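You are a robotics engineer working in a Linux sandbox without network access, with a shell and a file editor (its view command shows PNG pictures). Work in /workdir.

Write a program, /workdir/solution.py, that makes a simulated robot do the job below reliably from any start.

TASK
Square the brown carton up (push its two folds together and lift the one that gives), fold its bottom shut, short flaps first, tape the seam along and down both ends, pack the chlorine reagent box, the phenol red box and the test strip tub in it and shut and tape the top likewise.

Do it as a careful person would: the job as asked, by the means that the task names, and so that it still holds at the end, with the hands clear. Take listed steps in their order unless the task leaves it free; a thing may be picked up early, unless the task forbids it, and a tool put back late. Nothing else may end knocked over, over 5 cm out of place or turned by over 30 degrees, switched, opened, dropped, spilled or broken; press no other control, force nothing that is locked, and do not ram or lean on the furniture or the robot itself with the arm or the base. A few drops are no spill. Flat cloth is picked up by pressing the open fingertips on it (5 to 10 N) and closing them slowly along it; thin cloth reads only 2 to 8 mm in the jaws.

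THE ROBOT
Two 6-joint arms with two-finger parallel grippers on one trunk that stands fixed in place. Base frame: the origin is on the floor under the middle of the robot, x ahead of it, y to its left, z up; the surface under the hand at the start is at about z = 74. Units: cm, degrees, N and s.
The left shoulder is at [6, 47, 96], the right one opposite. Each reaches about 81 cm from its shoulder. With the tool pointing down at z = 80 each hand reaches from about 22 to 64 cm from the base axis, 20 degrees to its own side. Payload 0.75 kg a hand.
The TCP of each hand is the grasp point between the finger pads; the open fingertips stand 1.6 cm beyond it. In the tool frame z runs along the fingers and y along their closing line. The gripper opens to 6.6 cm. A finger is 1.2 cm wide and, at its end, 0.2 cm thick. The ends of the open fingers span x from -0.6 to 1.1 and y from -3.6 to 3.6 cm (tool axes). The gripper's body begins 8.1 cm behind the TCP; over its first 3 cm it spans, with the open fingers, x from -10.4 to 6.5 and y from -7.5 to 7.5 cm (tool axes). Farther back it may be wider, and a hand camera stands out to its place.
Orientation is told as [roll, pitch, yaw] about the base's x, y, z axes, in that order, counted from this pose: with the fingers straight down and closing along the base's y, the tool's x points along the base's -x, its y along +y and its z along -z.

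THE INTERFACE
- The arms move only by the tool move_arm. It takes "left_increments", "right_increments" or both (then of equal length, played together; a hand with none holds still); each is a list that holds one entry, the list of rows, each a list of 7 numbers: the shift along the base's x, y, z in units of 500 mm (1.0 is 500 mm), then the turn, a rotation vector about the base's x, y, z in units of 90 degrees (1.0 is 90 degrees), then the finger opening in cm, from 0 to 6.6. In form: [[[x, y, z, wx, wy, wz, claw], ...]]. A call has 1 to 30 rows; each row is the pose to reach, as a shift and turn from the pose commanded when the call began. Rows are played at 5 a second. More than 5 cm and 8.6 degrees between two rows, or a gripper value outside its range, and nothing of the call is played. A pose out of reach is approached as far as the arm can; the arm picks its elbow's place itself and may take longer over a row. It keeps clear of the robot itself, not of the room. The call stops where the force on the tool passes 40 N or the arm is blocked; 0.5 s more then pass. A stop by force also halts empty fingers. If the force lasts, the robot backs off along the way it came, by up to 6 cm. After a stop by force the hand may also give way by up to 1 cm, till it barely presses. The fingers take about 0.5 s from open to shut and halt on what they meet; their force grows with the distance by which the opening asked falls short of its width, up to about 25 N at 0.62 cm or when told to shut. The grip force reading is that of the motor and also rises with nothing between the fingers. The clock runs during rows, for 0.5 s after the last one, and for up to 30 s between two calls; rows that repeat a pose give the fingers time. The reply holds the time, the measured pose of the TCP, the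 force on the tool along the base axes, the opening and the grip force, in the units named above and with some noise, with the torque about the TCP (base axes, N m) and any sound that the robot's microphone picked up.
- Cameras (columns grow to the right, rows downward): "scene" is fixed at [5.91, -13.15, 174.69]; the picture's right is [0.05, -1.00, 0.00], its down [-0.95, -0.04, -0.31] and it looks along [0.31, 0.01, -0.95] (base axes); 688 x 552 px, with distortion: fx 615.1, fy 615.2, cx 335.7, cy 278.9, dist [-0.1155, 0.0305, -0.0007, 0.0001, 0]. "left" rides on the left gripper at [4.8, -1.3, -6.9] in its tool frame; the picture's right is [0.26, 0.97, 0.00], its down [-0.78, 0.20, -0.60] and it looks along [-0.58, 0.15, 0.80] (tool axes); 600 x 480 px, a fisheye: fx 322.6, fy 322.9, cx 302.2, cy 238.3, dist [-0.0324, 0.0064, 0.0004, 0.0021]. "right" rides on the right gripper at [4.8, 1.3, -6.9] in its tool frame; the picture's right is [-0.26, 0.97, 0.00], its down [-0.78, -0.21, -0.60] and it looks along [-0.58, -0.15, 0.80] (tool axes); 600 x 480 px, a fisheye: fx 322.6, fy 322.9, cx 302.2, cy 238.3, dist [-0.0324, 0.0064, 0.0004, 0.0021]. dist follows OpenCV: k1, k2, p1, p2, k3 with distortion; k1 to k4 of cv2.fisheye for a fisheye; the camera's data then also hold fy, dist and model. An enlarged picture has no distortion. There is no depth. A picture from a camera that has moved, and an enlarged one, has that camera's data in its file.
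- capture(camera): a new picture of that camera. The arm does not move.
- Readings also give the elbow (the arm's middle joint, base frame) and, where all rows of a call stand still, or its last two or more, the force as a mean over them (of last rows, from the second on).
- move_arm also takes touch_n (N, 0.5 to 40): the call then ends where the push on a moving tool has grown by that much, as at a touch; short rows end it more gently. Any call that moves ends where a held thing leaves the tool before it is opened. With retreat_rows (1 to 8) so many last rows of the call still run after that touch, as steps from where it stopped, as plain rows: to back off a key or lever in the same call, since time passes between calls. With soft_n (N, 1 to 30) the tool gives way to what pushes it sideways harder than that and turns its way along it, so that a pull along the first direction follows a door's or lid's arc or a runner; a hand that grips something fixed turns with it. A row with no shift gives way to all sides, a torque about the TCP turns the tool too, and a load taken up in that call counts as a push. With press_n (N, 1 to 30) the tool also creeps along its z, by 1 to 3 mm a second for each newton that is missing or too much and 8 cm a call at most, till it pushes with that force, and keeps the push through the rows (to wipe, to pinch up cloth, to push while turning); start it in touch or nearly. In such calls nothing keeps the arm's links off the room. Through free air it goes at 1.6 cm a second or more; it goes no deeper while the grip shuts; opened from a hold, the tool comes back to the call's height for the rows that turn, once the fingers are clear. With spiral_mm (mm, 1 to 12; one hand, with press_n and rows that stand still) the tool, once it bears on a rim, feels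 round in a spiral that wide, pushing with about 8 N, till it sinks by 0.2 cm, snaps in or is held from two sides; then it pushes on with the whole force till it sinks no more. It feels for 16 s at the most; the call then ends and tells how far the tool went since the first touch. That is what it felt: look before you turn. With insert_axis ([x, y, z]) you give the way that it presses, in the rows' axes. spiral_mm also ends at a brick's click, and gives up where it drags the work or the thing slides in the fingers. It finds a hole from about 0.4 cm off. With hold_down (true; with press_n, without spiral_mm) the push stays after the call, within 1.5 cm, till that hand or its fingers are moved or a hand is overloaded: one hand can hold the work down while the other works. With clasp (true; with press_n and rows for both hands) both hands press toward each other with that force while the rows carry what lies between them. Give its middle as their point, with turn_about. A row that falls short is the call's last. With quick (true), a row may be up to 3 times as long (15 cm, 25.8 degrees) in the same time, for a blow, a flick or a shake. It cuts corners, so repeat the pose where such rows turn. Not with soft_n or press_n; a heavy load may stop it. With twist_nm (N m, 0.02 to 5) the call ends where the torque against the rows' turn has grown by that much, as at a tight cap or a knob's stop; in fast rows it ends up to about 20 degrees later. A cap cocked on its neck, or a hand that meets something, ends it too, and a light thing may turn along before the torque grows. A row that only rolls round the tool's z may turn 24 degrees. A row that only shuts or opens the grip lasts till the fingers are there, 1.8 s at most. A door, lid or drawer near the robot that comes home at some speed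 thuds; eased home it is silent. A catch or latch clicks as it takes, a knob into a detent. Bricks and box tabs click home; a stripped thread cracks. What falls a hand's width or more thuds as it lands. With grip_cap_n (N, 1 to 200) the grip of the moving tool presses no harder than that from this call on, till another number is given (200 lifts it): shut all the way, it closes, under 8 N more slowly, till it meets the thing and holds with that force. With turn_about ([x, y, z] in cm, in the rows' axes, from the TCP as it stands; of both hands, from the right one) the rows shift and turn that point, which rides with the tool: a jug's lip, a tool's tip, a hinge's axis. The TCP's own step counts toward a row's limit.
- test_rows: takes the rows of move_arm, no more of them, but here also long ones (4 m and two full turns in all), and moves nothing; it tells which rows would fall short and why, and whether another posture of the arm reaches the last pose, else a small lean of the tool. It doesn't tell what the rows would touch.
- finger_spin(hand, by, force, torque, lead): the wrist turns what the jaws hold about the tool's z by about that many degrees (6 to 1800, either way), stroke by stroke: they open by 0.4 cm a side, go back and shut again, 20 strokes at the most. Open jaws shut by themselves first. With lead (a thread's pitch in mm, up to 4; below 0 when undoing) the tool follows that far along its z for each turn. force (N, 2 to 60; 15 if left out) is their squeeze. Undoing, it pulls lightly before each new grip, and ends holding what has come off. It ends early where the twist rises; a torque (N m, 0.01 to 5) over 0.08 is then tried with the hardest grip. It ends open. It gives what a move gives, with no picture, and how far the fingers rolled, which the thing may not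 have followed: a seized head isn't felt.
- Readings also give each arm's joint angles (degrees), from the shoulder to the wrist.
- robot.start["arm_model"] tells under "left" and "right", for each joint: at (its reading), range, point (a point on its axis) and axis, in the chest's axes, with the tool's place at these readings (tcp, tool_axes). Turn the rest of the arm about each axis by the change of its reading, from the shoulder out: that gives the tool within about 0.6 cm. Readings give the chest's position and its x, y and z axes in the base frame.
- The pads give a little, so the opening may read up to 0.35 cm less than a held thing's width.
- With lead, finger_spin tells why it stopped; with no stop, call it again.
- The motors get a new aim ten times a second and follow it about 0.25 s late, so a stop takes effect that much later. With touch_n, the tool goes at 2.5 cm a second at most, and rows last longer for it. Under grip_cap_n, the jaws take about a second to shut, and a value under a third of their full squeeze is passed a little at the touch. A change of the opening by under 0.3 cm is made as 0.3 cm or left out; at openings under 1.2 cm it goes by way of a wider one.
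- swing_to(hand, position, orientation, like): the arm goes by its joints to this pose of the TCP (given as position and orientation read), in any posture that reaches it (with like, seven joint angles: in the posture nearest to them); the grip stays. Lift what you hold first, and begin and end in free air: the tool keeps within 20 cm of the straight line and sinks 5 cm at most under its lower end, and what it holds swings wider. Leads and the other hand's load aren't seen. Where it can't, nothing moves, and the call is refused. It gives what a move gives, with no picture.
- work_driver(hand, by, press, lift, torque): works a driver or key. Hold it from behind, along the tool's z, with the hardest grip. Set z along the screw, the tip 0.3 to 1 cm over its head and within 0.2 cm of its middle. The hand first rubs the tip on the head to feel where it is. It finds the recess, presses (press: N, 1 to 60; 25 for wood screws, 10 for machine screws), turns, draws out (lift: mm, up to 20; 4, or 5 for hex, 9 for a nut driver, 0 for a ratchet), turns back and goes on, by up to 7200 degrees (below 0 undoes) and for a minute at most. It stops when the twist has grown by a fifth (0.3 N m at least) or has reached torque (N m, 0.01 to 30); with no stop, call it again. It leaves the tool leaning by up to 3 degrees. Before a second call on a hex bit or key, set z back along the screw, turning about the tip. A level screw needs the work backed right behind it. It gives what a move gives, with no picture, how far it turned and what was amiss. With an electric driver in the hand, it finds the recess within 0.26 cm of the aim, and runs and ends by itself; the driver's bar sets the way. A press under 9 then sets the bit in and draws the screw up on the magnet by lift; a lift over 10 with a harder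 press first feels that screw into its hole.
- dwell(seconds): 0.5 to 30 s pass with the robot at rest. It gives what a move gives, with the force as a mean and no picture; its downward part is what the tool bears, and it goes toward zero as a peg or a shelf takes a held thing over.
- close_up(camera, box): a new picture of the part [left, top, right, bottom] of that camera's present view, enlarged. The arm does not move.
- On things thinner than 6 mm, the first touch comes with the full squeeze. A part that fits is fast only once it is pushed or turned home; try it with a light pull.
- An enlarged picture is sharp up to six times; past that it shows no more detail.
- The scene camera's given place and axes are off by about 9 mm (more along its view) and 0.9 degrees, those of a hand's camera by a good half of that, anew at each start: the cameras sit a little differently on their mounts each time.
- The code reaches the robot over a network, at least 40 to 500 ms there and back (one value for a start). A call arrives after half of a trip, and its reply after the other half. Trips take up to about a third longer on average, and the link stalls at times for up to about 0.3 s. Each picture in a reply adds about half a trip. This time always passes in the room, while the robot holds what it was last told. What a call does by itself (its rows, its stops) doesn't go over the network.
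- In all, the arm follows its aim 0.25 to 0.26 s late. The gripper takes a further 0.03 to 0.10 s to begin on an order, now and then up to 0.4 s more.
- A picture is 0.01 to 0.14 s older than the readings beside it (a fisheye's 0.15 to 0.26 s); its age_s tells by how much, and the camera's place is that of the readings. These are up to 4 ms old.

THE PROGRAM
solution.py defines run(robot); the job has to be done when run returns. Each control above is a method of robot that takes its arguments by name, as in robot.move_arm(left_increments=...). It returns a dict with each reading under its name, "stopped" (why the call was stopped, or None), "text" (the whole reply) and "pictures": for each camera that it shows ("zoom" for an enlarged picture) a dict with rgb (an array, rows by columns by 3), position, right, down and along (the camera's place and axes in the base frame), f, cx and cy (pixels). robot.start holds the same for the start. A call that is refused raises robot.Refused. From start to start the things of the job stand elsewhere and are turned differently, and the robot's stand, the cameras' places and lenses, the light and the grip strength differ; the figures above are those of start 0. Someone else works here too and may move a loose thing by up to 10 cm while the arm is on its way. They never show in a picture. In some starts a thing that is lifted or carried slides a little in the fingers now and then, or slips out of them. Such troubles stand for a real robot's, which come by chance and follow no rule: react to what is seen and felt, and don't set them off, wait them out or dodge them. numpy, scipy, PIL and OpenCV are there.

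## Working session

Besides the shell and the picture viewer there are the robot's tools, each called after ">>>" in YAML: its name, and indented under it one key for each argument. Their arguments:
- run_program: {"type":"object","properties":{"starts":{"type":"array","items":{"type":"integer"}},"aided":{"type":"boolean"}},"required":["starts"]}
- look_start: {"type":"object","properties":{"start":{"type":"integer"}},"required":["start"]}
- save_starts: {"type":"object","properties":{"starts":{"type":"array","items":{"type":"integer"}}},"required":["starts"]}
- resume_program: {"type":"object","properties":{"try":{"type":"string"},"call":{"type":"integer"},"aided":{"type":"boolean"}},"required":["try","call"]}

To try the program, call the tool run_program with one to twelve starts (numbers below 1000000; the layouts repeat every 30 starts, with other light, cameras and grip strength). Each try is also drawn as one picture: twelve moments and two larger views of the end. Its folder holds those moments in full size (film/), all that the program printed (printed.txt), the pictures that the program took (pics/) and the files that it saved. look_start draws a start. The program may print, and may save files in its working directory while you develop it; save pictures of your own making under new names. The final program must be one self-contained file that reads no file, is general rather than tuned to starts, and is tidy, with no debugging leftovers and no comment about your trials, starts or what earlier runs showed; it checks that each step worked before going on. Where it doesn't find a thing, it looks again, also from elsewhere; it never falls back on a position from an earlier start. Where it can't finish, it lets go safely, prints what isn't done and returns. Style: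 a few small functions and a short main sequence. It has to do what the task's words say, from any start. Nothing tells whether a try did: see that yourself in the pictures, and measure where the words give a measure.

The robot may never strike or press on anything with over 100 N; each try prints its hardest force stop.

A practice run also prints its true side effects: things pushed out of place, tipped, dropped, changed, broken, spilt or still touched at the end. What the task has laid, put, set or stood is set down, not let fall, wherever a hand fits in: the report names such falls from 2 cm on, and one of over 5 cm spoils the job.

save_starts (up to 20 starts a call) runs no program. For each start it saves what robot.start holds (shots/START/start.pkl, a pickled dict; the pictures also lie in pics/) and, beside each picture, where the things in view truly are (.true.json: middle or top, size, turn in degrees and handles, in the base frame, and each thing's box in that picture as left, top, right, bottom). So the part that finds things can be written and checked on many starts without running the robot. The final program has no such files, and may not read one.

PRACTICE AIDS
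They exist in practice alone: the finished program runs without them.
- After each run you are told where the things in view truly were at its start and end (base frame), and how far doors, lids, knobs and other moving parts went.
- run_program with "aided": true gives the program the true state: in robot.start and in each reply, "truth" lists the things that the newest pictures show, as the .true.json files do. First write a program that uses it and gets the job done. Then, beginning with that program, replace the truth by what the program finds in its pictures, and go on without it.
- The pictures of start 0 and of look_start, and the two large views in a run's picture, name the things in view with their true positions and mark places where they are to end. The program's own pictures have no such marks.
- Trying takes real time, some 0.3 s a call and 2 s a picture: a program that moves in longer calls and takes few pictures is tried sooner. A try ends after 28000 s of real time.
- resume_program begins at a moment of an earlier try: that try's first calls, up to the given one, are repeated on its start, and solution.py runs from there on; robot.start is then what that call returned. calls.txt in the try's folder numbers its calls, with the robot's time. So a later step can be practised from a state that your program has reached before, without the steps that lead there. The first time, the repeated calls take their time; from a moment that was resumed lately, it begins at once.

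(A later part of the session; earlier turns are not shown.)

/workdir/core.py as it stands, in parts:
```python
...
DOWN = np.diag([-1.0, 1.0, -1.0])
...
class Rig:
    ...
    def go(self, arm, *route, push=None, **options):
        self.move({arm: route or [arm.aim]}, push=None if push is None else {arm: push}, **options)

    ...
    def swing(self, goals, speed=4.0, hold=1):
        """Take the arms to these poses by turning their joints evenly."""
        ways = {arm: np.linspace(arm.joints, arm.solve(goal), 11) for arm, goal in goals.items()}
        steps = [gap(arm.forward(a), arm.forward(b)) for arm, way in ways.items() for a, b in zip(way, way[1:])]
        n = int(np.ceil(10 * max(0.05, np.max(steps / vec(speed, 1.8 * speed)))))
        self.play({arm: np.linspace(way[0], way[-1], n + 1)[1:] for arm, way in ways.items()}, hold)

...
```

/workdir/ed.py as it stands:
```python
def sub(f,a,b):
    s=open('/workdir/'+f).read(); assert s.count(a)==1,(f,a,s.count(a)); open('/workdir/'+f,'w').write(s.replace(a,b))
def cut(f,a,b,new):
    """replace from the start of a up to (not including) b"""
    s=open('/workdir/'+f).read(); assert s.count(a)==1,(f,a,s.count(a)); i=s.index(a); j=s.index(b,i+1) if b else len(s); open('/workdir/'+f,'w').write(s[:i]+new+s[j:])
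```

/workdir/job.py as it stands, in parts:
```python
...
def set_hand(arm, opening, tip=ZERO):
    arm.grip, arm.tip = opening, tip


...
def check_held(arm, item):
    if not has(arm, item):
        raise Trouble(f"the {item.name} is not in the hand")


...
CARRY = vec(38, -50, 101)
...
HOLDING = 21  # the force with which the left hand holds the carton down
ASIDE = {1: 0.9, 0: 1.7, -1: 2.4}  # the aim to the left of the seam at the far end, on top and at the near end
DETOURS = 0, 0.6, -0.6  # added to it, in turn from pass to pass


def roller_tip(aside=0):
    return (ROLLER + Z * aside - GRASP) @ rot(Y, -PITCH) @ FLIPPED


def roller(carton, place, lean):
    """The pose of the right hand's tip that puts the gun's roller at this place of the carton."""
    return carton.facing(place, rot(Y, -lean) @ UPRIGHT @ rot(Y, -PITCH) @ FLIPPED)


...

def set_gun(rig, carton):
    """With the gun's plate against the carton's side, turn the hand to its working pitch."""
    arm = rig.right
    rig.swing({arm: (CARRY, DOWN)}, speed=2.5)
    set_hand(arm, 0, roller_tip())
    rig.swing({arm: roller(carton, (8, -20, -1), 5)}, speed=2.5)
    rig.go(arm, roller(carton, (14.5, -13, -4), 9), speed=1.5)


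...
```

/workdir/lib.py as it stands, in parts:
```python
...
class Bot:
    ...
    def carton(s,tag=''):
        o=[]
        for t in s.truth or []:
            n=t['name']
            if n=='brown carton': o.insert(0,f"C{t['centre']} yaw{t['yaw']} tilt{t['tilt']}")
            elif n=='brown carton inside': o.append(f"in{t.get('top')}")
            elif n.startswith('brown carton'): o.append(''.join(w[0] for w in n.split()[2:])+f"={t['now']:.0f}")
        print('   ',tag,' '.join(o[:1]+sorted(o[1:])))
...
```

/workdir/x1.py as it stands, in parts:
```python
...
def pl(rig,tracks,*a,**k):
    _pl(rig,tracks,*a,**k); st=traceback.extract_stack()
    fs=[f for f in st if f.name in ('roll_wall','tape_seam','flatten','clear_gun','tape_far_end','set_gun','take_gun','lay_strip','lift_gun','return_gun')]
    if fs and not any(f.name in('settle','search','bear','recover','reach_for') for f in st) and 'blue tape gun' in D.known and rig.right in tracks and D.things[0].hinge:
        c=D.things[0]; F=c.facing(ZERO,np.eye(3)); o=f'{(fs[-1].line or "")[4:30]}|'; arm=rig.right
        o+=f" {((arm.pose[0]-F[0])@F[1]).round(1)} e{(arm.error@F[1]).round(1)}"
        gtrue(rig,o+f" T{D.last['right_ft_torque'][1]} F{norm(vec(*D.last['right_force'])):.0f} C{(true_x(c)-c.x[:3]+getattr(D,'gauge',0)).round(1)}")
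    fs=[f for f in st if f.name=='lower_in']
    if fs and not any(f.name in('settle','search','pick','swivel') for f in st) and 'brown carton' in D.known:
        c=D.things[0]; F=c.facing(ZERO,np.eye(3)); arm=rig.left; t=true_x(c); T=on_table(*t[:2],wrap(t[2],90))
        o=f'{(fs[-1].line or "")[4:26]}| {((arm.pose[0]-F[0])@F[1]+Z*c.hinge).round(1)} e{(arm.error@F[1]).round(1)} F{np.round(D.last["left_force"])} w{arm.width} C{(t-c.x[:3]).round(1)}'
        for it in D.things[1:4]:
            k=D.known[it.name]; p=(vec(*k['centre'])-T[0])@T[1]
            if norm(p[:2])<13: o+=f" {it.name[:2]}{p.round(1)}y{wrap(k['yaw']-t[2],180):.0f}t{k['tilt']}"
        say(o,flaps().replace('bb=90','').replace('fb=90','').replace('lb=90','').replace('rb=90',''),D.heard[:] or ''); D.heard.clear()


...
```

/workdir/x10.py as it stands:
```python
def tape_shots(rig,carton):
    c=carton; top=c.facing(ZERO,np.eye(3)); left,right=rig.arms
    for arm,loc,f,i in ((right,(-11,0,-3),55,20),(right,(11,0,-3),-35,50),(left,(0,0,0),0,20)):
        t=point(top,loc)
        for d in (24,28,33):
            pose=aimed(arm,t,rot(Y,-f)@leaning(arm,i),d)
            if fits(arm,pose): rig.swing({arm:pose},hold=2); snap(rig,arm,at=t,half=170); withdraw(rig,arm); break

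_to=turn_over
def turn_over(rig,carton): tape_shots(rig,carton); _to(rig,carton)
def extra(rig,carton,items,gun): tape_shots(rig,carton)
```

View /workdir/v/m.jpg

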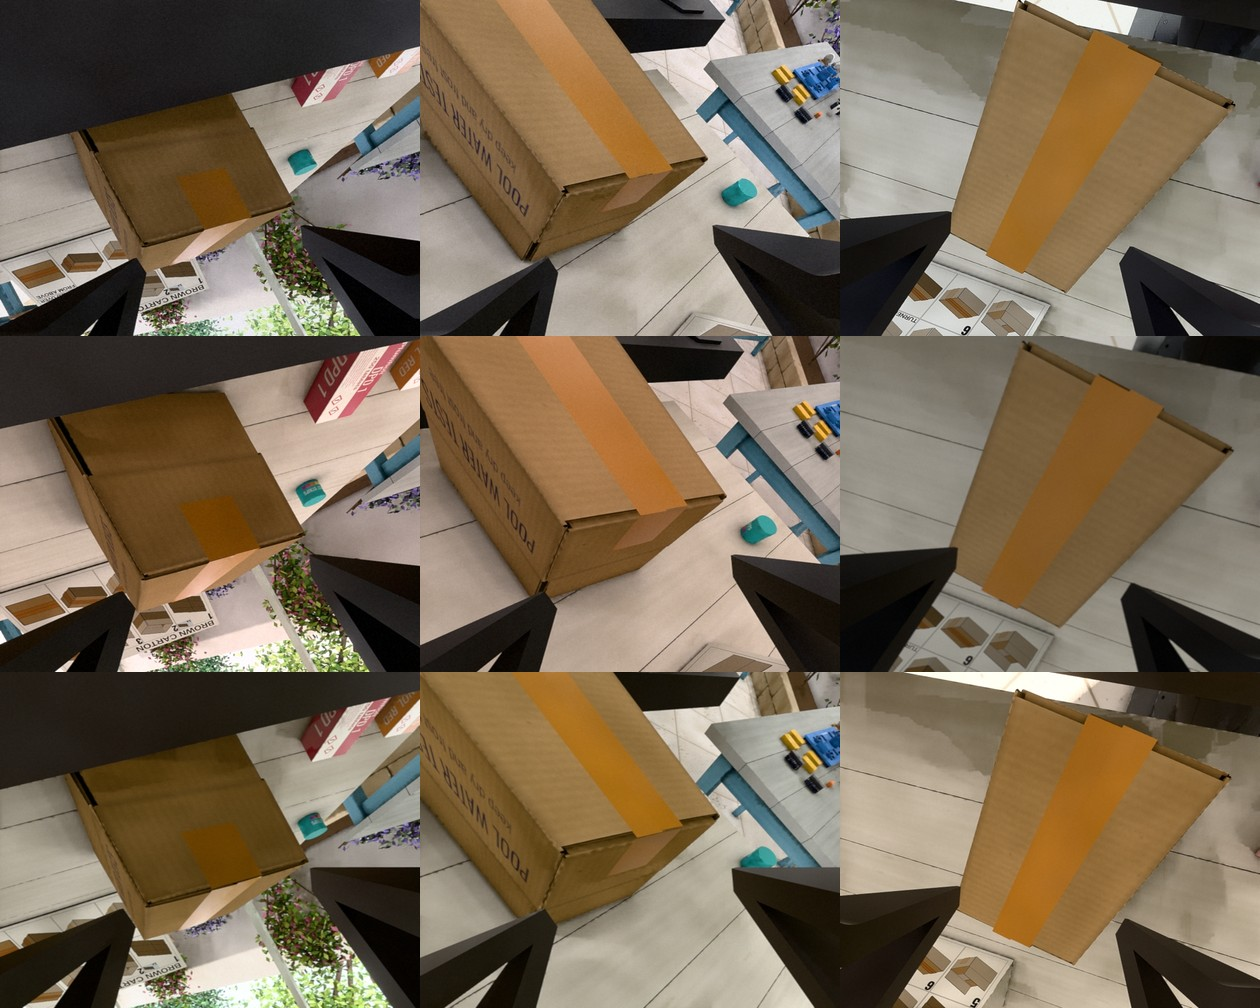

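```bash
cd /workdir && python3 - <<'E'
from ed import *
sub('job.py','''ASIDE = {1: 0.9, 0: 1.7, -1: 2.4}  # the aim to the left of the seam at the far end, on top and at the near end
DETOURS = 0, 0.6, -0.6  # added to it, in turn from pass to pass
''','''# The roller gives to the right. The aim to the left of the seam at the far end (1), on top and at the near end (-1):
ASIDE = {1: 0.6, 0: 1.3, -1: 1.4}
DETOURS = 0, 0.6, -0.6  # added to that aim, in turn from pass to pass
''')
sub('job.py','''def set_gun(rig, carton):
    """With the gun's plate against the carton's side, turn the hand to its working pitch."""
    arm = rig.right
    rig.swing({arm: (CARRY, DOWN)}, speed=2.5)
    set_hand(arm, 0, roller_tip())
    rig.swing({arm: roller(carton, (8, -20, -1), 5)}, speed=2.5)
    rig.go(arm, roller(carton, (14.5, -13, -4), 9), speed=1.5)
''','''def bring_gun(rig, carton):
    """Take the gun round the right side of the carton, towards its far end."""
    arm = rig.right
    rig.swing({arm: (CARRY, DOWN)}, speed=2.5)
    set_hand(arm, 0, roller_tip(DETOURS[carton.passes % len(DETOURS)]))
    rig.swing({arm: roller(carton, (8, -20, -1), 5)}, speed=2.5)
    rig.go(arm, roller(carton, (14.5, -13, -4), 9), speed=1.5)
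''')
sub('job.py','''    set_gun(rig, carton)
    rig.right.tip = roller_tip(DETOURS[carton.passes % len(DETOURS)])
    carton.passes += 1
    try:
        check_held(rig.right, gun)
''','''    bring_gun(rig, carton)
    try:
        check_held(rig.right, gun)
        carton.passes += 1
''')
sub('job.py','def roller_tip(aside=0):','def roller_tip(aside):')
sub('x1.py',"'set_gun'","'bring_gun'")
E
python3 mk.py -c 1400 x1.py x10.py | grep -v CLEAR | tr '\n' ' '; python3 dry.py $(seq 0 29) | grep -v CLEAR | tr '\n' ' ' | sed "s/ dry  \['/:/g; s/ == end t=0'\]//g"
```

```text
12  dry  ['[429] == end t=0']   0 :[423] 1 :[425] 2 :[428] 3 :[432] 4 :[419] 5 :[425] 6 :[424] 7 :[429] 8 :[425] 9 :[426] 10 :[421] 11 :[419] 12 :[429] 13 :[427] 14 :[432] 15 :[429] 16 :[431] 17 :[437] 18 :[429] 19 :[417] 20 :[428] 21 :[427] 22 :[428] 23 :[421] 24 :[429] 25 :[426] 26 :[423] 27 :[437] 28 :[428] 29 :[423] 
```

>>> run_program:
  starts: [0,1,3,5,7,8,11,12,13,14,15,17]
  aided: true

```text
start 0: the program ran to its end; ended at 1668 s after 873 calls; force stops 0; side effects: none; picture: runs/132_start0/film.png
truly, at the start (base frame, cm): brown carton middle [34.8, -12.7, 74.2], turned -107.0 degrees; chlorine reagent box middle [32.3, 13.2, 75.7], turned -15.0 degrees; brown carton inside top [30.6, -11.4, 81.8], turned -107.0 degrees; phenol red box middle [40.5, 22.4, 75.5], turned 71.0 degrees; test strip tub middle [41.3, 7.6, 76.2], turned -40.0 degrees; brown carton back wall middle [30.5, -27.0, 75.1], turned to 178.0 degrees (shut 90.0, open 0.0); brown carton back top flap middle [38.9, -29.6, 75.1], turned to 0.0 degrees (shut 90.0, open 0.0); brown carton front top flap middle [43.3, -15.3, 74.2], turned to 0.0 degrees (shut 90.0, open 0.0); brown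 carton left wall middle [35.9, -9.3, 74.8], turned to 2.0 degrees (shut 90.0, open 0.0); brown carton left top flap middle [44.0, -11.8, 74.8], turned to 0.0 degrees (shut 90.0, open 0.0); brown carton back bottom flap middle [22.0, -24.4, 75.1], turned to 0.0 degrees (shut 90.0, open 0.0); brown carton front bottom flap middle [26.3, -10.1, 74.2], turned to 0.0 degrees (shut 90.0, open 0.0); brown carton left bottom flap middle [27.7, -6.8, 74.8], turned to 0.0 degrees (shut 90.0, open 0.0); leaflet middle [71.8, -23.0, 87.3], turned -91.0 degrees
truly, at the end (base frame, cm): brown carton middle [37.8, 1.7, 79.2], turned -14.0 degrees; brown carton back top flap middle [35.1, -9.5, 84.3], turned to 90.3 degrees (shut 90.0, open 0.0); brown carton back wall middle [34.2, -13.2, 79.2], turned to 90.5 degrees (shut 90.0, open 0.0); brown carton right top flap middle [43.2, -7.5, 83.9], turned to 90.4 degrees (shut 90.0, open 0.0); brown carton left top flap middle [28.9, -4.0, 83.9], turned to 90.6 degrees (shut 90.0, open 0.0); brown carton front top flap middle [36.9, -2.0, 84.3], turned to 90.3 degrees (shut 90.0, open 0.0); brown carton right wall middle [46.9, -8.4, 79.2], turned to 89.5 degrees (shut 90.0, open 0.0); brown carton left wall middle [25.1, -3.1, 79.2], turned to 89.5 degrees (shut 90.0, open 0.0)
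truly, parts that move: brown carton back wall turns from 90 (shut) to 0 (open) degrees: 178 at the start, 51.8 to 178 on the way, 90.5 at the end; brown carton back top flap turns from 90 (shut) to 0 (open) degrees: 0 at the start, -2.1 to 90.4 on the way, 90.3 at the end; brown carton front top flap turns from 90 (shut) to 0 (open) degrees: 0 at the start, -5.3 to 90.4 on the way, 90.3 at the end; brown carton left wall turns from 90 (shut) to 0 (open) degrees: 2 at the start, 2 to 128.2 on the way, 89.5 at the end; brown carton left top flap turns from 90 (shut) to 0 (open) degrees: 0 at the start, 0 to 145.8 on the way, 90.6 at the end; brown carton back bottom flap turns from 90 (shut) to 0 (open) degrees: 0 at the start, -1.4 to 90.4 on the way, 90 at the end; brown carton front bottom flap turns from 90 (shut) to 0 (open) degrees: 0 at the start, -1.4 to 90.3 on the way, 90 at the end; brown carton left bottom flap turns from 90 (shut) to 0 (open) degrees: 0 at the start, 0 to 139.2 on the way, 89.7 at the end

start 1: the program ran to its end; ended at 1597 s after 814 calls; force stops 0; side effects: none; picture: runs/132_start1/film.png
truly, at the start (base frame, cm): brown carton middle [39.1, -16.7, 74.2], turned -90.0 degrees; chlorine reagent box middle [30.0, 9.6, 75.7], turned 127.0 degrees; brown carton inside top [34.6, -16.7, 81.8], turned -90.0 degrees; phenol red box middle [43.3, 10.4, 75.5], turned -88.0 degrees; test strip tub middle [54.2, -1.8, 76.2], turned 62.0 degrees; brown carton back wall middle [39.1, -31.7, 75.1], turned to 178.0 degrees (shut 90.0, open 0.0); brown carton back top flap middle [48.0, -31.7, 75.1], turned to 0.0 degrees (shut 90.0, open 0.0); brown carton back bottom flap middle [30.2, -31.7, 75.1], turned to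 0.0 degrees (shut 90.0, open 0.0); brown carton left bottom flap middle [30.6, -13.2, 74.8], turned to 0.0 degrees (shut 90.0, open 0.0); brown carton front top flap middle [48.0, -16.7, 74.2], turned to 0.0 degrees (shut 90.0, open 0.0); brown carton left wall middle [39.1, -13.2, 74.8], turned to 2.0 degrees (shut 90.0, open 0.0); brown carton left top flap middle [47.6, -13.2, 74.8], turned to 0.0 degrees (shut 90.0, open 0.0); brown carton front bottom flap middle [30.2, -16.7, 74.2], turned to 0.0 degrees (shut 90.0, open 0.0); blue tape gun middle [40.5, -58.8, 76.9], turned 10.0 degrees; leaflet middle [76.0, -24.2, 87.3], turned -90.0 degrees
truly, at the end (base frame, cm): brown carton middle [37.7, 1.3, 79.2], turned -11.0 degrees; brown carton back top flap middle [35.6, -10.0, 84.3], turned to 90.2 degrees (shut 90.0, open 0.0); brown carton back wall middle [34.9, -13.8, 79.2], turned to 90.3 degrees (shut 90.0, open 0.0); brown carton right top flap middle [43.5, -7.6, 83.9], turned to 90.0 degrees (shut 90.0, open 0.0); brown carton left top flap middle [29.1, -4.8, 83.9], turned to 90.1 degrees (shut 90.0, open 0.0); brown carton front top flap middle [37.0, -2.4, 84.3], turned to 90.3 degrees (shut 90.0, open 0.0); brown carton right wall middle [47.3, -8.3, 79.2], turned to 89.7 degrees (shut 90.0, open 0.0); brown carton left wall middle [25.3, -4.1, 79.2], turned to 89.7 degrees (shut 90.0, open 0.0)
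truly, parts that move: brown carton back wall turns from 90 (shut) to 0 (open) degrees: 178 at the start, 50 to 178 on the way, 90.3 at the end; brown carton back top flap turns from 90 (shut) to 0 (open) degrees: 0 at the start, -2 to 90.3 on the way, 90.2 at the end; brown carton back bottom flap turns from 90 (shut) to 0 (open) degrees: 0 at the start, -1.2 to 90.3 on the way, 90 at the end; brown carton left bottom flap turns from 90 (shut) to 0 (open) degrees: 0 at the start, 0 to 145.8 on the way, 89.7 at the end; brown carton front top flap turns from 90 (shut) to 0 (open) degrees: 0 at the start, -4.9 to 90.3 on the way, 90.3 at the end; brown carton left wall turns from 90 (shut) to 0 (open) degrees: 2 at the start, 2 to 130 on the way, 89.7 at the end; brown carton left top flap turns from 90 (shut) to 0 (open) degrees: 0 at the start, 0 to 145.8 on the way, 90.1 at the end; brown carton front bottom flap turns from 90 (shut) to 0 (open) degrees: 0 at the start, -1.2 to 90.3 on the way, 90 at the end

start 3: the program ran to its end; ended at 1520 s after 844 calls; force stops 0; side effects: none; picture: runs/132_start3/film.png
truly, at the start (base frame, cm): brown carton middle [38.4, -6.9, 74.2], turned -66.0 degrees; chlorine reagent box middle [35.1, 29.0, 75.7], turned 155.0 degrees; brown carton inside top [34.3, -8.7, 81.8], turned -66.0 degrees; phenol red box middle [52.6, 25.3, 75.5], turned -70.0 degrees; test strip tub middle [45.9, 14.7, 76.2], turned -118.0 degrees; brown carton left wall middle [36.9, -3.7, 74.8], turned to 2.0 degrees (shut 90.0, open 0.0); brown carton left bottom flap middle [29.2, -7.1, 74.8], turned to 0.0 degrees (shut 90.0, open 0.0); brown carton front bottom flap middle [30.2, -10.5, 74.2], turned to 0.0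 degrees (shut 90.0, open 0.0); brown carton left top flap middle [44.7, -0.3, 74.8], turned to 0.0 degrees (shut 90.0, open 0.0); brown carton front top flap middle [46.5, -3.3, 74.2], turned to 0.0 degrees (shut 90.0, open 0.0); brown carton back wall middle [44.4, -20.6, 75.1], turned to 178.0 degrees (shut 90.0, open 0.0); brown carton back bottom flap middle [36.3, -24.2, 75.1], turned to 0.0 degrees (shut 90.0, open 0.0); brown carton back top flap middle [52.5, -17.0, 75.1], turned to 0.0 degrees (shut 90.0, open 0.0)
truly, at the end (base frame, cm): brown carton middle [38.3, 1.3, 79.2], turned -13.0 degrees; brown carton back top flap middle [35.7, -10.0, 84.3], turned to 90.2 degrees (shut 90.0, open 0.0); brown carton back wall middle [34.8, -13.7, 79.2], turned to 90.0 degrees (shut 90.0, open 0.0); brown carton right top flap middle [43.7, -7.8, 83.9], turned to 90.0 degrees (shut 90.0, open 0.0); brown carton left top flap middle [29.4, -4.6, 83.9], turned to 90.1 degrees (shut 90.0, open 0.0); brown carton front top flap middle [37.4, -2.4, 84.3], turned to 90.3 degrees (shut 90.0, open 0.0); brown carton right wall middle [47.5, -8.7, 79.2], turned to 90.0 degrees (shut 90.0, open 0.0); brown carton left wall middle [25.7, -3.7, 79.2], turned to 90.0 degrees (shut 90.0, open 0.0); blue tape gun middle [50.3, -44.1, 76.9], turned -14.0 degrees
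truly, parts that move: brown carton left wall turns from 90 (shut) to 0 (open) degrees: 2 at the start, 2 to 126.6 on the way, 90 at the end; brown carton left bottom flap turns from 90 (shut) to 0 (open) degrees: 0 at the start, 0 to 145 on the way, 89.7 at the end; brown carton front bottom flap turns from 90 (shut) to 0 (open) degrees: 0 at the start, -1.5 to 90.4 on the way, 90 at the end; brown carton left top flap turns from 90 (shut) to 0 (open) degrees: 0 at the start, 0 to 145.7 on the way, 90.1 at the end; brown carton front top flap turns from 90 (shut) to 0 (open) degrees: 0 at the start, -6.6 to 90.3 on the way, 90.3 at the end; brown carton back wall turns from 90 (shut) to 0 (open) degrees: 178 at the start, 53.4 to 178 on the way, 90 at the end; brown carton back bottom flap turns from 90 (shut) to 0 (open) degrees: 0 at the start, -1.3 to 90.3 on the way, 90 at the end; brown carton back top flap turns from 90 (shut) to 0 (open) degrees: 0 at the start, -1.2 to 90.4 on the way, 90.2 at the end

start 5: the program ran to its end; ended at 822 s after 444 calls; force stops 0; side effects: none; picture: runs/132_start5/film.png
truly, at the start (base frame, cm): brown carton middle [36.6, -23.1, 74.2], turned -78.0 degrees; chlorine reagent box middle [47.1, 4.1, 75.7], turned 170.0 degrees; brown carton inside top [32.2, -24.0, 81.8], turned -78.0 degrees; phenol red box middle [52.5, 18.3, 75.5], turned 120.0 degrees; test strip tub middle [30.7, 0.6, 76.2], turned -172.0 degrees; brown carton back wall middle [39.8, -37.7, 75.1], turned to 178.0 degrees (shut 90.0, open 0.0); brown carton back top flap middle [48.5, -35.8, 75.1], turned to 0.0 degrees (shut 90.0, open 0.0); brown carton back bottom flap middle [31.1, -39.6, 75.1], turned to 0.0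 degrees (shut 90.0, open 0.0); blue tape gun middle [45.9, -61.9, 76.9], turned 16.0 degrees; brown carton front top flap middle [45.2, -21.1, 74.2], turned to 0.0 degrees (shut 90.0, open 0.0); brown carton left wall middle [35.8, -19.6, 74.8], turned to 2.0 degrees (shut 90.0, open 0.0); brown carton front bottom flap middle [27.9, -25.0, 74.2], turned to 0.0 degrees (shut 90.0, open 0.0); brown carton left top flap middle [44.1, -17.8, 74.8], turned to 0.0 degrees (shut 90.0, open 0.0); brown carton left bottom flap middle [27.5, -21.5, 74.8], turned to 0.0 degrees (shut 90.0, open 0.0); leaflet middle [71.5, -23.9, 87.3], turned -92.0 degrees
truly, at the end (base frame, cm): brown carton middle [35.0, -13.8, 86.6], turned -14.0 degrees; chlorine reagent box middle [27.7, 16.6, 75.7], turned 0.0 degrees; brown carton inside top [36.9, -6.4, 91.1], turned -14.0 degrees; phenol red box middle [27.4, 26.6, 75.5], turned 0.0 degrees; test strip tub middle [56.7, 27.0, 76.2], turned -139.0 degrees; brown carton front bottom flap middle [35.6, -11.2, 94.4], turned to 45.7 degrees (shut 90.0, open 0.0); brown carton right bottom flap middle [43.7, -8.3, 91.4], turned to 88.5 degrees (shut 90.0, open 0.0); brown carton left bottom flap middle [29.5, -4.4, 91.4], turned to 88.3 degrees (shut 90.0, open 0.0); brown carton back bottom flap middle [37.6, -1.2, 94.7], turned to 39.7 degrees (shut 90.0, open 0.0); brown carton right wall middle [47.4, -9.1, 86.6], turned to 92.0 degrees (shut 90.0, open 0.0); brown carton back wall middle [38.3, 1.2, 86.6], turned to 88.0 degrees (shut 90.0, open 0.0); brown carton left wall middle [25.8, -3.6, 86.6], turned to 92.0 degrees (shut 90.0, open 0.0); brown carton front top flap middle [35.0, -13.7, 77.8], turned to 1.8 degrees (shut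 90.0, open 0.0); brown carton left top flap middle [25.8, -3.6, 78.2], turned to 0.0 degrees (shut 90.0, open 0.0); brown carton back top flap middle [38.3, 1.2, 77.8], turned to -1.1 degrees (shut 90.0, open 0.0)
truly, parts that move: brown carton back wall turns from 90 (shut) to 0 (open) degrees: 178 at the start, 51.1 to 178 on the way, 88 at the end; brown carton back top flap turns from 90 (shut) to 0 (open) degrees: 0 at the start, -3.3 to 1.7 on the way, -1.1 at the end; brown carton back bottom flap turns from 90 (shut) to 0 (open) degrees: 0 at the start, -1.3 to 69.2 on the way, 39.7 at the end; brown carton front top flap turns from 90 (shut) to 0 (open) degrees: 0 at the start, -2.6 to 5 on the way, 1.8 at the end; brown carton left wall turns from 90 (shut) to 0 (open) degrees: 2 at the start, 2 to 128.9 on the way, 92 at the end; brown carton front bottom flap turns from 90 (shut) to 0 (open) degrees: 0 at the start, -1.3 to 85.2 on the way, 45.7 at the end; brown carton left top flap turns from 90 (shut) to 0 (open) degrees: 0 at the start, 0 to 0 on the way, 0 at the end; brown carton left bottom flap turns from 90 (shut) to 0 (open) degrees: 0 at the start, 0 to 135.5 on the way, 88.3 at the end

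start 7: the program ran to its end; ended at 1460 s after 768 calls; force stops 0; side effects: none; picture: runs/132_start7/film.png
truly, at the start (base frame, cm): brown carton middle [39.1, -16.7, 74.2], turned -90.0 degrees; chlorine reagent box middle [29.5, 9.5, 75.7], turned 29.0 degrees; brown carton inside top [34.6, -16.7, 81.8], turned -90.0 degrees; phenol red box middle [36.2, 20.6, 75.5], turned 39.0 degrees; test strip tub middle [54.4, 0.2, 76.2], turned 81.0 degrees; brown carton left wall middle [39.1, -13.2, 74.8], turned to 2.0 degrees (shut 90.0, open 0.0); brown carton left bottom flap middle [30.6, -13.2, 74.8], turned to 0.0 degrees (shut 90.0, open 0.0); brown carton front bottom flap middle [30.2, -16.7, 74.2], turned to 0.0 degrees (shut 90.0, open 0.0); brown carton back wall middle [39.1, -31.7, 75.1], turned to 178.0 degrees (shut 90.0, open 0.0); brown carton left top flap middle [47.6, -13.2, 74.8], turned to 0.0 degrees (shut 90.0, open 0.0); brown carton front top flap middle [48.0, -16.7, 74.2], turned to 0.0 degrees (shut 90.0, open 0.0); brown carton back bottom flap middle [30.2, -31.7, 75.1], turned to 0.0 degrees (shut 90.0, open 0.0); brown carton back top flap middle [48.0, -31.7, 75.1], turned to 0.0 degrees (shut 90.0, open 0.0); leaflet middle [76.0, -24.2, 87.3], turned -90.0 degrees
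truly, at the end (base frame, cm): brown carton middle [39.1, 1.6, 79.2], turned -12.0 degrees; brown carton back top flap middle [36.8, -9.7, 84.3], turned to 90.2 degrees (shut 90.0, open 0.0); brown carton back wall middle [36.1, -13.5, 79.2], turned to 90.4 degrees (shut 90.0, open 0.0); brown carton right top flap middle [44.8, -7.4, 83.9], turned to 90.0 degrees (shut 90.0, open 0.0); brown carton left top flap middle [30.4, -4.5, 83.9], turned to 90.1 degrees (shut 90.0, open 0.0); brown carton front top flap middle [38.3, -2.1, 84.3], turned to 90.3 degrees (shut 90.0, open 0.0); brown carton right wall middle [48.5, -8.2, 79.2], turned to 89.6 degrees (shut 90.0, open 0.0); brown carton left wall middle [26.6, -3.7, 79.2], turned to 89.6 degrees (shut 90.0, open 0.0)
truly, parts that move: brown carton left wall turns from 90 (shut) to 0 (open) degrees: 2 at the start, 2 to 128.7 on the way, 89.6 at the end; brown carton left bottom flap turns from 90 (shut) to 0 (open) degrees: 0 at the start, 0 to 145.4 on the way, 89.7 at the end; brown carton front bottom flap turns from 90 (shut) to 0 (open) degrees: 0 at the start, -1.5 to 90.3 on the way, 90 at the end; brown carton back wall turns from 90 (shut) to 0 (open) degrees: 178 at the start, 51.3 to 178 on the way, 90.4 at the end; brown carton left top flap turns from 90 (shut) to 0 (open) degrees: 0 at the start, 0 to 146 on the way, 90.1 at the end; brown carton front top flap turns from 90 (shut) to 0 (open) degrees: 0 at the start, -5.7 to 90.3 on the way, 90.3 at the end; brown carton back bottom flap turns from 90 (shut) to 0 (open) degrees: 0 at the start, -1.5 to 90.3 on the way, 90 at the end; brown carton back top flap turns from 90 (shut) to 0 (open) degrees: 0 at the start, -3.1 to 90.5 on the way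, 90.2 at the end

start 8: the program ran to its end; ended at 1399 s after 741 calls; force stops 0; side effects: none; picture: runs/132_start8/film.png
truly, at the start (base frame, cm): brown carton middle [35.0, -14.4, 74.2], turned -78.0 degrees; chlorine reagent box middle [28.0, 13.9, 75.7], turned 59.0 degrees; brown carton inside top [30.6, -15.3, 81.8], turned -78.0 degrees; phenol red box middle [38.1, 22.3, 75.5], turned 89.0 degrees; test strip tub middle [39.5, 10.7, 76.2], turned -101.0 degrees; brown carton left wall middle [34.3, -11.0, 74.8], turned to 2.0 degrees (shut 90.0, open 0.0); brown carton left bottom flap middle [25.9, -12.7, 74.8], turned to 0.0 degrees (shut 90.0, open 0.0); brown carton front bottom flap middle [26.3, -16.3, 74.2], turned to 0.0 degrees (shut 90.0, open 0.0); brown carton left top flap middle [42.6, -9.2, 74.8], turned to 0.0 degrees (shut 90.0, open 0.0); brown carton front top flap middle [43.7, -12.6, 74.2], turned to 0.0 degrees (shut 90.0, open 0.0); brown carton back wall middle [38.1, -29.1, 75.1], turned to 178.0 degrees (shut 90.0, open 0.0); brown carton back bottom flap middle [29.4, -30.9, 75.1], turned to 0.0 degrees (shut 90.0, open 0.0); brown carton back top flap middle [46.8, -27.3, 75.1], turned to 0.0 degrees (shut 90.0, open 0.0); leaflet middle [68.9, -17.1, 87.3], turned -90.0 degrees
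truly, at the end (base frame, cm): brown carton middle [37.7, 1.5, 79.2], turned -13.0 degrees; brown carton back top flap middle [35.2, -9.8, 84.3], turned to 90.2 degrees (shut 90.0, open 0.0); brown carton back wall middle [34.3, -13.5, 79.2], turned to 90.1 degrees (shut 90.0, open 0.0); brown carton right top flap middle [43.2, -7.7, 83.9], turned to 90.0 degrees (shut 90.0, open 0.0); brown carton left top flap middle [28.8, -4.4, 83.9], turned to 90.1 degrees (shut 90.0, open 0.0); brown carton front top flap middle [36.9, -2.3, 84.3], turned to 90.3 degrees (shut 90.0, open 0.0); brown carton right wall middle [46.9, -8.5, 79.2], turned to 89.9 degrees (shut 90.0, open 0.0); brown carton left wall middle [25.1, -3.6, 79.2], turned to 89.9 degrees (shut 90.0, open 0.0)
truly, parts that move: brown carton left wall turns from 90 (shut) to 0 (open) degrees: 2 at the start, 2 to 125.7 on the way, 89.9 at the end; brown carton left bottom flap turns from 90 (shut) to 0 (open) degrees: 0 at the start, 0 to 144.9 on the way, 89.7 at the end; brown carton front bottom flap turns from 90 (shut) to 0 (open) degrees: 0 at the start, -2 to 90.3 on the way, 90 at the end; brown carton left top flap turns from 90 (shut) to 0 (open) degrees: 0 at the start, 0 to 145.9 on the way, 90.1 at the end; brown carton front top flap turns from 90 (shut) to 0 (open) degrees: 0 at the start, -6.6 to 90.3 on the way, 90.3 at the end; brown carton back wall turns from 90 (shut) to 0 (open) degrees: 178 at the start, 54.3 to 178 on the way, 90.1 at the end; brown carton back bottom flap turns from 90 (shut) to 0 (open) degrees: 0 at the start, -1.4 to 90.3 on the way, 90 at the end; brown carton back top flap turns from 90 (shut) to 0 (open) degrees: 0 at the start, -2.5 to 90.4 on the way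, 90.2 at the end

start 11: the program ran to its end; ended at 1675 s after 860 calls; force stops 0; side effects: none; picture: runs/132_start11/film.png
truly, at the start (base frame, cm): chlorine reagent box middle [50.7, 29.5, 75.7], turned -168.0 degrees; brown carton inside top [42.1, -10.7, 81.8], turned -99.0 degrees; phenol red box middle [29.4, 19.3, 75.5], turned 36.0 degrees; test strip tub middle [39.5, 11.3, 76.2], turned -99.0 degrees; brown carton back bottom flap middle [35.4, -24.8, 75.1], turned to 0.0 degrees (shut 90.0, open 0.0); brown carton front bottom flap middle [37.7, -10.0, 74.2], turned to 0.0 degrees (shut 90.0, open 0.0); brown carton left bottom flap middle [38.7, -6.6, 74.8], turned to 0.0 degrees (shut 90.0, open 0.0); brown carton back wall middle [44.2, -26.2, 75.1], turned to 178.0 degrees (shut 90.0, open 0.0); brown carton left wall middle [47.0, -7.9, 74.8], turned to 2.0 degrees (shut 90.0, open 0.0); brown carton left top flap middle [55.4, -9.2, 74.8], turned to 0.0 degrees (shut 90.0, open 0.0); brown carton back top flap middle [53.0, -27.6, 75.1], turned to 0.0 degrees (shut 90.0, open 0.0); brown carton front top flap middle [55.3, -12.8, 74.2], turned to 0.0 degrees (shut 90.0, open 0.0)
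truly, at the end (base frame, cm): brown carton middle [37.6, 1.3, 79.2], turned -12.0 degrees; brown carton back top flap middle [35.3, -10.0, 84.3], turned to 90.2 degrees (shut 90.0, open 0.0); brown carton back wall middle [34.5, -13.8, 79.2], turned to 90.3 degrees (shut 90.0, open 0.0); brown carton right top flap middle [43.2, -7.8, 83.9], turned to 90.0 degrees (shut 90.0, open 0.0); brown carton left top flap middle [28.8, -4.7, 83.9], turned to 90.1 degrees (shut 90.0, open 0.0); brown carton front top flap middle [36.8, -2.5, 84.3], turned to 90.3 degrees (shut 90.0, open 0.0); brown carton right wall middle [47.0, -8.6, 79.2], turned to 89.7 degrees (shut 90.0, open 0.0); brown carton left wall middle [25.1, -3.9, 79.2], turned to 89.7 degrees (shut 90.0, open 0.0); blue tape gun middle [50.5, -50.6, 76.9], turned 4.0 degrees
truly, parts that move: brown carton back bottom flap turns from 90 (shut) to 0 (open) degrees: 0 at the start, -0.9 to 90.3 on the way, 90 at the end; brown carton front bottom flap turns from 90 (shut) to 0 (open) degrees: 0 at the start, -0.9 to 90.3 on the way, 90 at the end; brown carton left bottom flap turns from 90 (shut) to 0 (open) degrees: 0 at the start, 0 to 145.8 on the way, 89.7 at the end; brown carton back wall turns from 90 (shut) to 0 (open) degrees: 178 at the start, 51 to 178 on the way, 90.3 at the end; brown carton left wall turns from 90 (shut) to 0 (open) degrees: 2 at the start, 2 to 129 on the way, 89.7 at the end; brown carton left top flap turns from 90 (shut) to 0 (open) degrees: 0 at the start, 0 to 145.6 on the way, 90.1 at the end; brown carton back top flap turns from 90 (shut) to 0 (open) degrees: 0 at the start, -2.8 to 90.3 on the way, 90.2 at the end; brown carton front top flap turns from 90 (shut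) to 0 (open) degrees: 0 at the start, -5.7 to 90.3 on the way, 90.3 at the end

start 12: the program ran to its end; ended at 434 s after 259 calls; force stops 0; side effects: none; picture: runs/132_start12/film.png
truly, at the start (base frame, cm): brown carton middle [36.0, -4.1, 74.2], turned -78.0 degrees; chlorine reagent box middle [42.6, 20.5, 75.7], turned -34.0 degrees; brown carton inside top [31.6, -5.0, 81.8], turned -78.0 degrees; phenol red box middle [31.6, 26.9, 75.5], turned 141.0 degrees; test strip tub middle [55.7, 16.3, 76.2], turned -112.0 degrees; brown carton left bottom flap middle [26.9, -2.5, 74.8], turned to 0.0 degrees (shut 90.0, open 0.0); brown carton left top flap middle [43.5, 1.1, 74.8], turned to 0.0 degrees (shut 90.0, open 0.0); brown carton front bottom flap middle [27.3, -6.0, 74.2], turned to 0.0 degrees (shut 90.0, open 0.0); brown carton left wall middle [35.2, -0.7, 74.8], turned to 2.0 degrees (shut 90.0, open 0.0); brown carton back bottom flap middle [30.5, -20.6, 75.1], turned to 0.0 degrees (shut 90.0, open 0.0); brown carton back wall middle [39.2, -18.7, 75.1], turned to 178.0 degrees (shut 90.0, open 0.0); brown carton front top flap middle [44.7, -2.2, 74.2], turned to 0.0 degrees (shut 90.0, open 0.0); brown carton back top flap middle [47.9, -16.8, 75.1], turned to 0.0 degrees (shut 90.0, open 0.0)
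truly, at the end (base frame, cm): brown carton middle [46.0, 1.0, 74.2], turned -93.0 degrees; chlorine reagent box middle [28.1, 16.1, 75.7], turned 0.0 degrees; brown carton inside top [41.6, 1.2, 81.8], turned -93.0 degrees; phenol red box middle [28.0, 26.2, 75.5], turned 180.0 degrees; test strip tub middle [57.3, 26.0, 76.2], turned -110.0 degrees; brown carton back bottom flap middle [36.4, -11.1, 82.7], turned to -0.7 degrees (shut 90.0, open 0.0); brown carton back wall middle [45.3, -11.6, 82.7], turned to 147.2 degrees (shut 90.0, open 0.0); brown carton right bottom flap middle [36.6, -15.9, 78.3], turned to 1.2 degrees (shut 90.0, open 0.0); brown carton right wall middle [45.0, -16.4, 78.3], turned to 32.8 degrees (shut 90.0, open 0.0); brown carton left bottom flap middle [37.8, 6.2, 78.6], turned to 0.7 degrees (shut 90.0, open 0.0); brown carton back top flap middle [54.2, -12.1, 82.7], turned to 0.0 degrees (shut 90.0, open 0.0); brown carton right top flap middle [53.5, -16.9, 78.3], turned to -0.0 degrees (shut 90.0, open 0.0); brown carton left wall middle [46.3, 5.8, 78.6], turned to 32.8 degrees (shut 90.0, open 0.0); blue tape gun middle [39.7, -50.7, 76.9], turned 2.0 degrees; brown carton left top flap middle [54.8, 5.3, 78.6], turned to 0.0 degrees (shut 90.0, open 0.0); brown carton front bottom flap middle [37.2, 1.5, 74.2], turned to 0.2 degrees (shut 90.0, open 0.0)
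truly, parts that move: brown carton left bottom flap turns from 90 (shut) to 0 (open) degrees: 0 at the start, 0 to 1.4 on the way, 0.7 at the end; brown carton left top flap turns from 90 (shut) to 0 (open) degrees: 0 at the start, 0 to 0 on the way, 0 at the end; brown carton front bottom flap turns from 90 (shut) to 0 (open) degrees: 0 at the start, -0.1 to 0.2 on the way, 0.2 at the end; brown carton left wall turns from 90 (shut) to 0 (open) degrees: 2 at the start, 2 to 80.6 on the way, 32.8 at the end; brown carton back bottom flap turns from 90 (shut) to 0 (open) degrees: 0 at the start, -0.7 to 0 on the way, -0.7 at the end; brown carton back wall turns from 90 (shut) to 0 (open) degrees: 178 at the start, 99.4 to 178 on the way, 147.2 at the end; brown carton front top flap turns from 90 (shut) to 0 (open) degrees: 0 at the start, 0 to 0.1 on the way, 0.1 at the end; brown carton back top flap turns from 90 (shut) to 0 (open) degrees: 0 at the start, 0 to 0 on the way, 0 at the end

start 13: the program ran to its end; ended at 1428 s after 759 calls; force stops 0; side effects: none; picture: runs/132_start13/film.png
truly, at the start (base frame, cm): brown carton middle [40.1, -20.3, 74.2], turned -109.0 degrees; chlorine reagent box middle [36.3, 9.6, 75.7], turned 173.0 degrees; brown carton inside top [35.8, -18.9, 81.8], turned -109.0 degrees; phenol red box middle [33.9, 27.4, 75.5], turned 100.0 degrees; test strip tub middle [57.9, 5.2, 76.2], turned 112.0 degrees; brown carton left wall middle [41.2, -17.0, 74.8], turned to 2.0 degrees (shut 90.0, open 0.0); brown carton left top flap middle [49.2, -19.7, 74.8], turned to 0.0 degrees (shut 90.0, open 0.0); brown carton front top flap middle [48.5, -23.1, 74.2], turned to 0.0 degrees (shut 90.0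, open 0.0); brown carton left bottom flap middle [33.1, -14.2, 74.8], turned to 0.0 degrees (shut 90.0, open 0.0); brown carton front bottom flap middle [31.6, -17.4, 74.2], turned to 0.0 degrees (shut 90.0, open 0.0); brown carton back wall middle [35.2, -34.5, 75.1], turned to 178.0 degrees (shut 90.0, open 0.0); brown carton back top flap middle [43.6, -37.3, 75.1], turned to 0.0 degrees (shut 90.0, open 0.0); brown carton back bottom flap middle [26.8, -31.6, 75.1], turned to 0.0 degrees (shut 90.0, open 0.0); leaflet middle [76.0, -24.2, 87.3], turned -90.0 degrees
truly, at the end (base frame, cm): brown carton middle [38.5, 1.6, 79.2], turned -13.0 degrees; brown carton back top flap middle [35.8, -9.7, 84.3], turned to 90.2 degrees (shut 90.0, open 0.0); brown carton back wall middle [34.9, -13.4, 79.2], turned to 89.7 degrees (shut 90.0, open 0.0); brown carton right top flap middle [43.9, -7.6, 83.9], turned to 90.0 degrees (shut 90.0, open 0.0); brown carton left top flap middle [29.5, -4.2, 83.9], turned to 90.1 degrees (shut 90.0, open 0.0); brown carton front top flap middle [37.6, -2.1, 84.3], turned to 90.3 degrees (shut 90.0, open 0.0); brown carton right wall middle [47.6, -8.5, 79.2], turned to 90.3 degrees (shut 90.0, open 0.0); brown carton left wall middle [25.8, -3.3, 79.2], turned to 90.3 degrees (shut 90.0, open 0.0)
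truly, parts that move: brown carton left wall turns from 90 (shut) to 0 (open) degrees: 2 at the start, 2 to 128.2 on the way, 90.3 at the end; brown carton left top flap turns from 90 (shut) to 0 (open) degrees: 0 at the start, 0 to 145.9 on the way, 90.1 at the end; brown carton front top flap turns from 90 (shut) to 0 (open) degrees: 0 at the start, -4.2 to 90.3 on the way, 90.3 at the end; brown carton left bottom flap turns from 90 (shut) to 0 (open) degrees: 0 at the start, 0 to 145.3 on the way, 89.7 at the end; brown carton front bottom flap turns from 90 (shut) to 0 (open) degrees: 0 at the start, -1.5 to 90.3 on the way, 90 at the end; brown carton back wall turns from 90 (shut) to 0 (open) degrees: 178 at the start, 51.8 to 178 on the way, 89.7 at the end; brown carton back top flap turns from 90 (shut) to 0 (open) degrees: 0 at the start, -2.7 to 90.4 on the way, 90.2 at the end; brown carton back bottom flap turns from 90 (shut) to 0 (open) degrees: 0 at the start, -1.4 to 90.3 on the way, 90 at the end

start 14: the program ran to its end; ended at 413 s after 265 calls; force stops 0; side effects: none; picture: runs/132_start14/film.png
truly, at the start (base frame, cm): chlorine reagent box middle [32.5, 12.6, 75.7], turned -179.0 degrees; brown carton inside top [39.2, -5.5, 81.8], turned -107.0 degrees; phenol red box middle [39.8, 25.5, 75.5], turned -44.0 degrees; test strip tub middle [57.7, 12.3, 76.2], turned -83.0 degrees; brown carton back bottom flap middle [30.6, -18.5, 75.1], turned to 0.0 degrees (shut 90.0, open 0.0); brown carton front bottom flap middle [35.0, -4.2, 74.2], turned to 0.0 degrees (shut 90.0, open 0.0); brown carton back wall middle [39.0, -21.2, 75.1], turned to 178.0 degrees (shut 90.0, open 0.0); brown carton left bottom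 flap middle [36.4, -1.0, 74.8], turned to 0.0 degrees (shut 90.0, open 0.0); brown carton left wall middle [44.5, -3.5, 74.8], turned to 2.0 degrees (shut 90.0, open 0.0); brown carton back top flap middle [47.5, -23.8, 75.1], turned to 0.0 degrees (shut 90.0, open 0.0); brown carton front top flap middle [52.0, -9.5, 74.2], turned to 0.0 degrees (shut 90.0, open 0.0); brown carton left top flap middle [52.6, -6.0, 74.8], turned to 0.0 degrees (shut 90.0, open 0.0)
truly, at the end (base frame, cm): brown carton middle [45.7, 0.9, 74.2], turned -90.0 degrees; chlorine reagent box middle [26.3, 16.4, 75.7], turned 0.0 degrees; brown carton inside top [41.2, 0.9, 81.8], turned -90.0 degrees; phenol red box middle [26.8, 26.3, 75.5], turned 0.0 degrees; test strip tub middle [55.2, 26.4, 76.2], turned -80.0 degrees; brown carton back bottom flap middle [36.8, -11.6, 82.9], turned to -1.0 degrees (shut 90.0, open 0.0); brown carton back wall middle [45.7, -11.6, 82.9], turned to 146.4 degrees (shut 90.0, open 0.0); brown carton right bottom flap middle [37.2, -16.4, 78.4], turned to 1.2 degrees (shut 90.0, open 0.0); brown carton left bottom flap middle [37.2, 5.7, 78.6], turned to 0.7 degrees (shut 90.0, open 0.0); brown carton back top flap middle [54.6, -11.6, 82.9], turned to 0.0 degrees (shut 90.0, open 0.0); brown carton left wall middle [45.7, 5.7, 78.7], turned to 33.6 degrees (shut 90.0, open 0.0); brown carton right top flap middle [54.2, -16.5, 78.4], turned to -0.0 degrees (shut 90.0, open 0.0); brown carton left top flap middle [54.2, 5.7, 78.7], turned to 0.0 degrees (shut 90.0, open 0.0); blue tape gun middle [41.3, -53.6, 76.9], turned 8.0 degrees; brown carton front bottom flap middle [36.8, 0.9, 74.2], turned to 0.1 degrees (shut 90.0, open 0.0)
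truly, parts that move: brown carton back bottom flap turns from 90 (shut) to 0 (open) degrees: 0 at the start, -1 to 0 on the way, -1 at the end; brown carton front bottom flap turns from 90 (shut) to 0 (open) degrees: 0 at the start, -0.2 to 0.1 on the way, 0.1 at the end; brown carton back wall turns from 90 (shut) to 0 (open) degrees: 178 at the start, 98.3 to 178 on the way, 146.4 at the end; brown carton left bottom flap turns from 90 (shut) to 0 (open) degrees: 0 at the start, 0 to 1.6 on the way, 0.7 at the end; brown carton left wall turns from 90 (shut) to 0 (open) degrees: 2 at the start, 2 to 81.7 on the way, 33.6 at the end; brown carton back top flap turns from 90 (shut) to 0 (open) degrees: 0 at the start, 0 to 0 on the way, 0 at the end; brown carton front top flap turns from 90 (shut) to 0 (open) degrees: 0 at the start, 0 to 0.1 on the way, 0.1 at the end; brown carton left top flap turns from 90 (shut) to 0 (open) degrees: 0 at the start, 0 to 0 on the way, 0 at the end

start 15: the program ran to its end; ended at 475 s after 294 calls; force stops 0; side effects: none; picture: runs/132_start15/film.png
truly, at the start (base frame, cm): brown carton middle [37.3, -6.5, 74.2], turned -109.0 degrees; chlorine reagent box middle [28.1, 12.5, 75.7], turned 30.0 degrees; brown carton inside top [33.1, -5.1, 81.8], turned -109.0 degrees; phenol red box middle [33.2, 27.9, 75.5], turned -90.0 degrees; test strip tub middle [53.1, 13.7, 76.2], turned 9.0 degrees; brown carton front top flap middle [45.7, -9.3, 74.2], turned to 0.0 degrees (shut 90.0, open 0.0); brown carton back wall middle [32.5, -20.7, 75.1], turned to 178.0 degrees (shut 90.0, open 0.0); brown carton back top flap middle [40.9, -23.5, 75.1], turned to 0.0 degrees (shut 90.0, open 0.0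); brown carton left wall middle [38.4, -3.2, 74.8], turned to 2.0 degrees (shut 90.0, open 0.0); brown carton left top flap middle [46.4, -5.9, 74.8], turned to 0.0 degrees (shut 90.0, open 0.0); brown carton front bottom flap middle [28.9, -3.6, 74.2], turned to 0.0 degrees (shut 90.0, open 0.0); brown carton back bottom flap middle [24.0, -17.8, 75.1], turned to 0.0 degrees (shut 90.0, open 0.0); brown carton left bottom flap middle [30.4, -0.4, 74.8], turned to 0.0 degrees (shut 90.0, open 0.0); leaflet middle [72.1, -12.2, 87.3], turned -90.0 degrees; blue tape gun middle [49.0, -48.2, 76.9], turned 21.0 degrees
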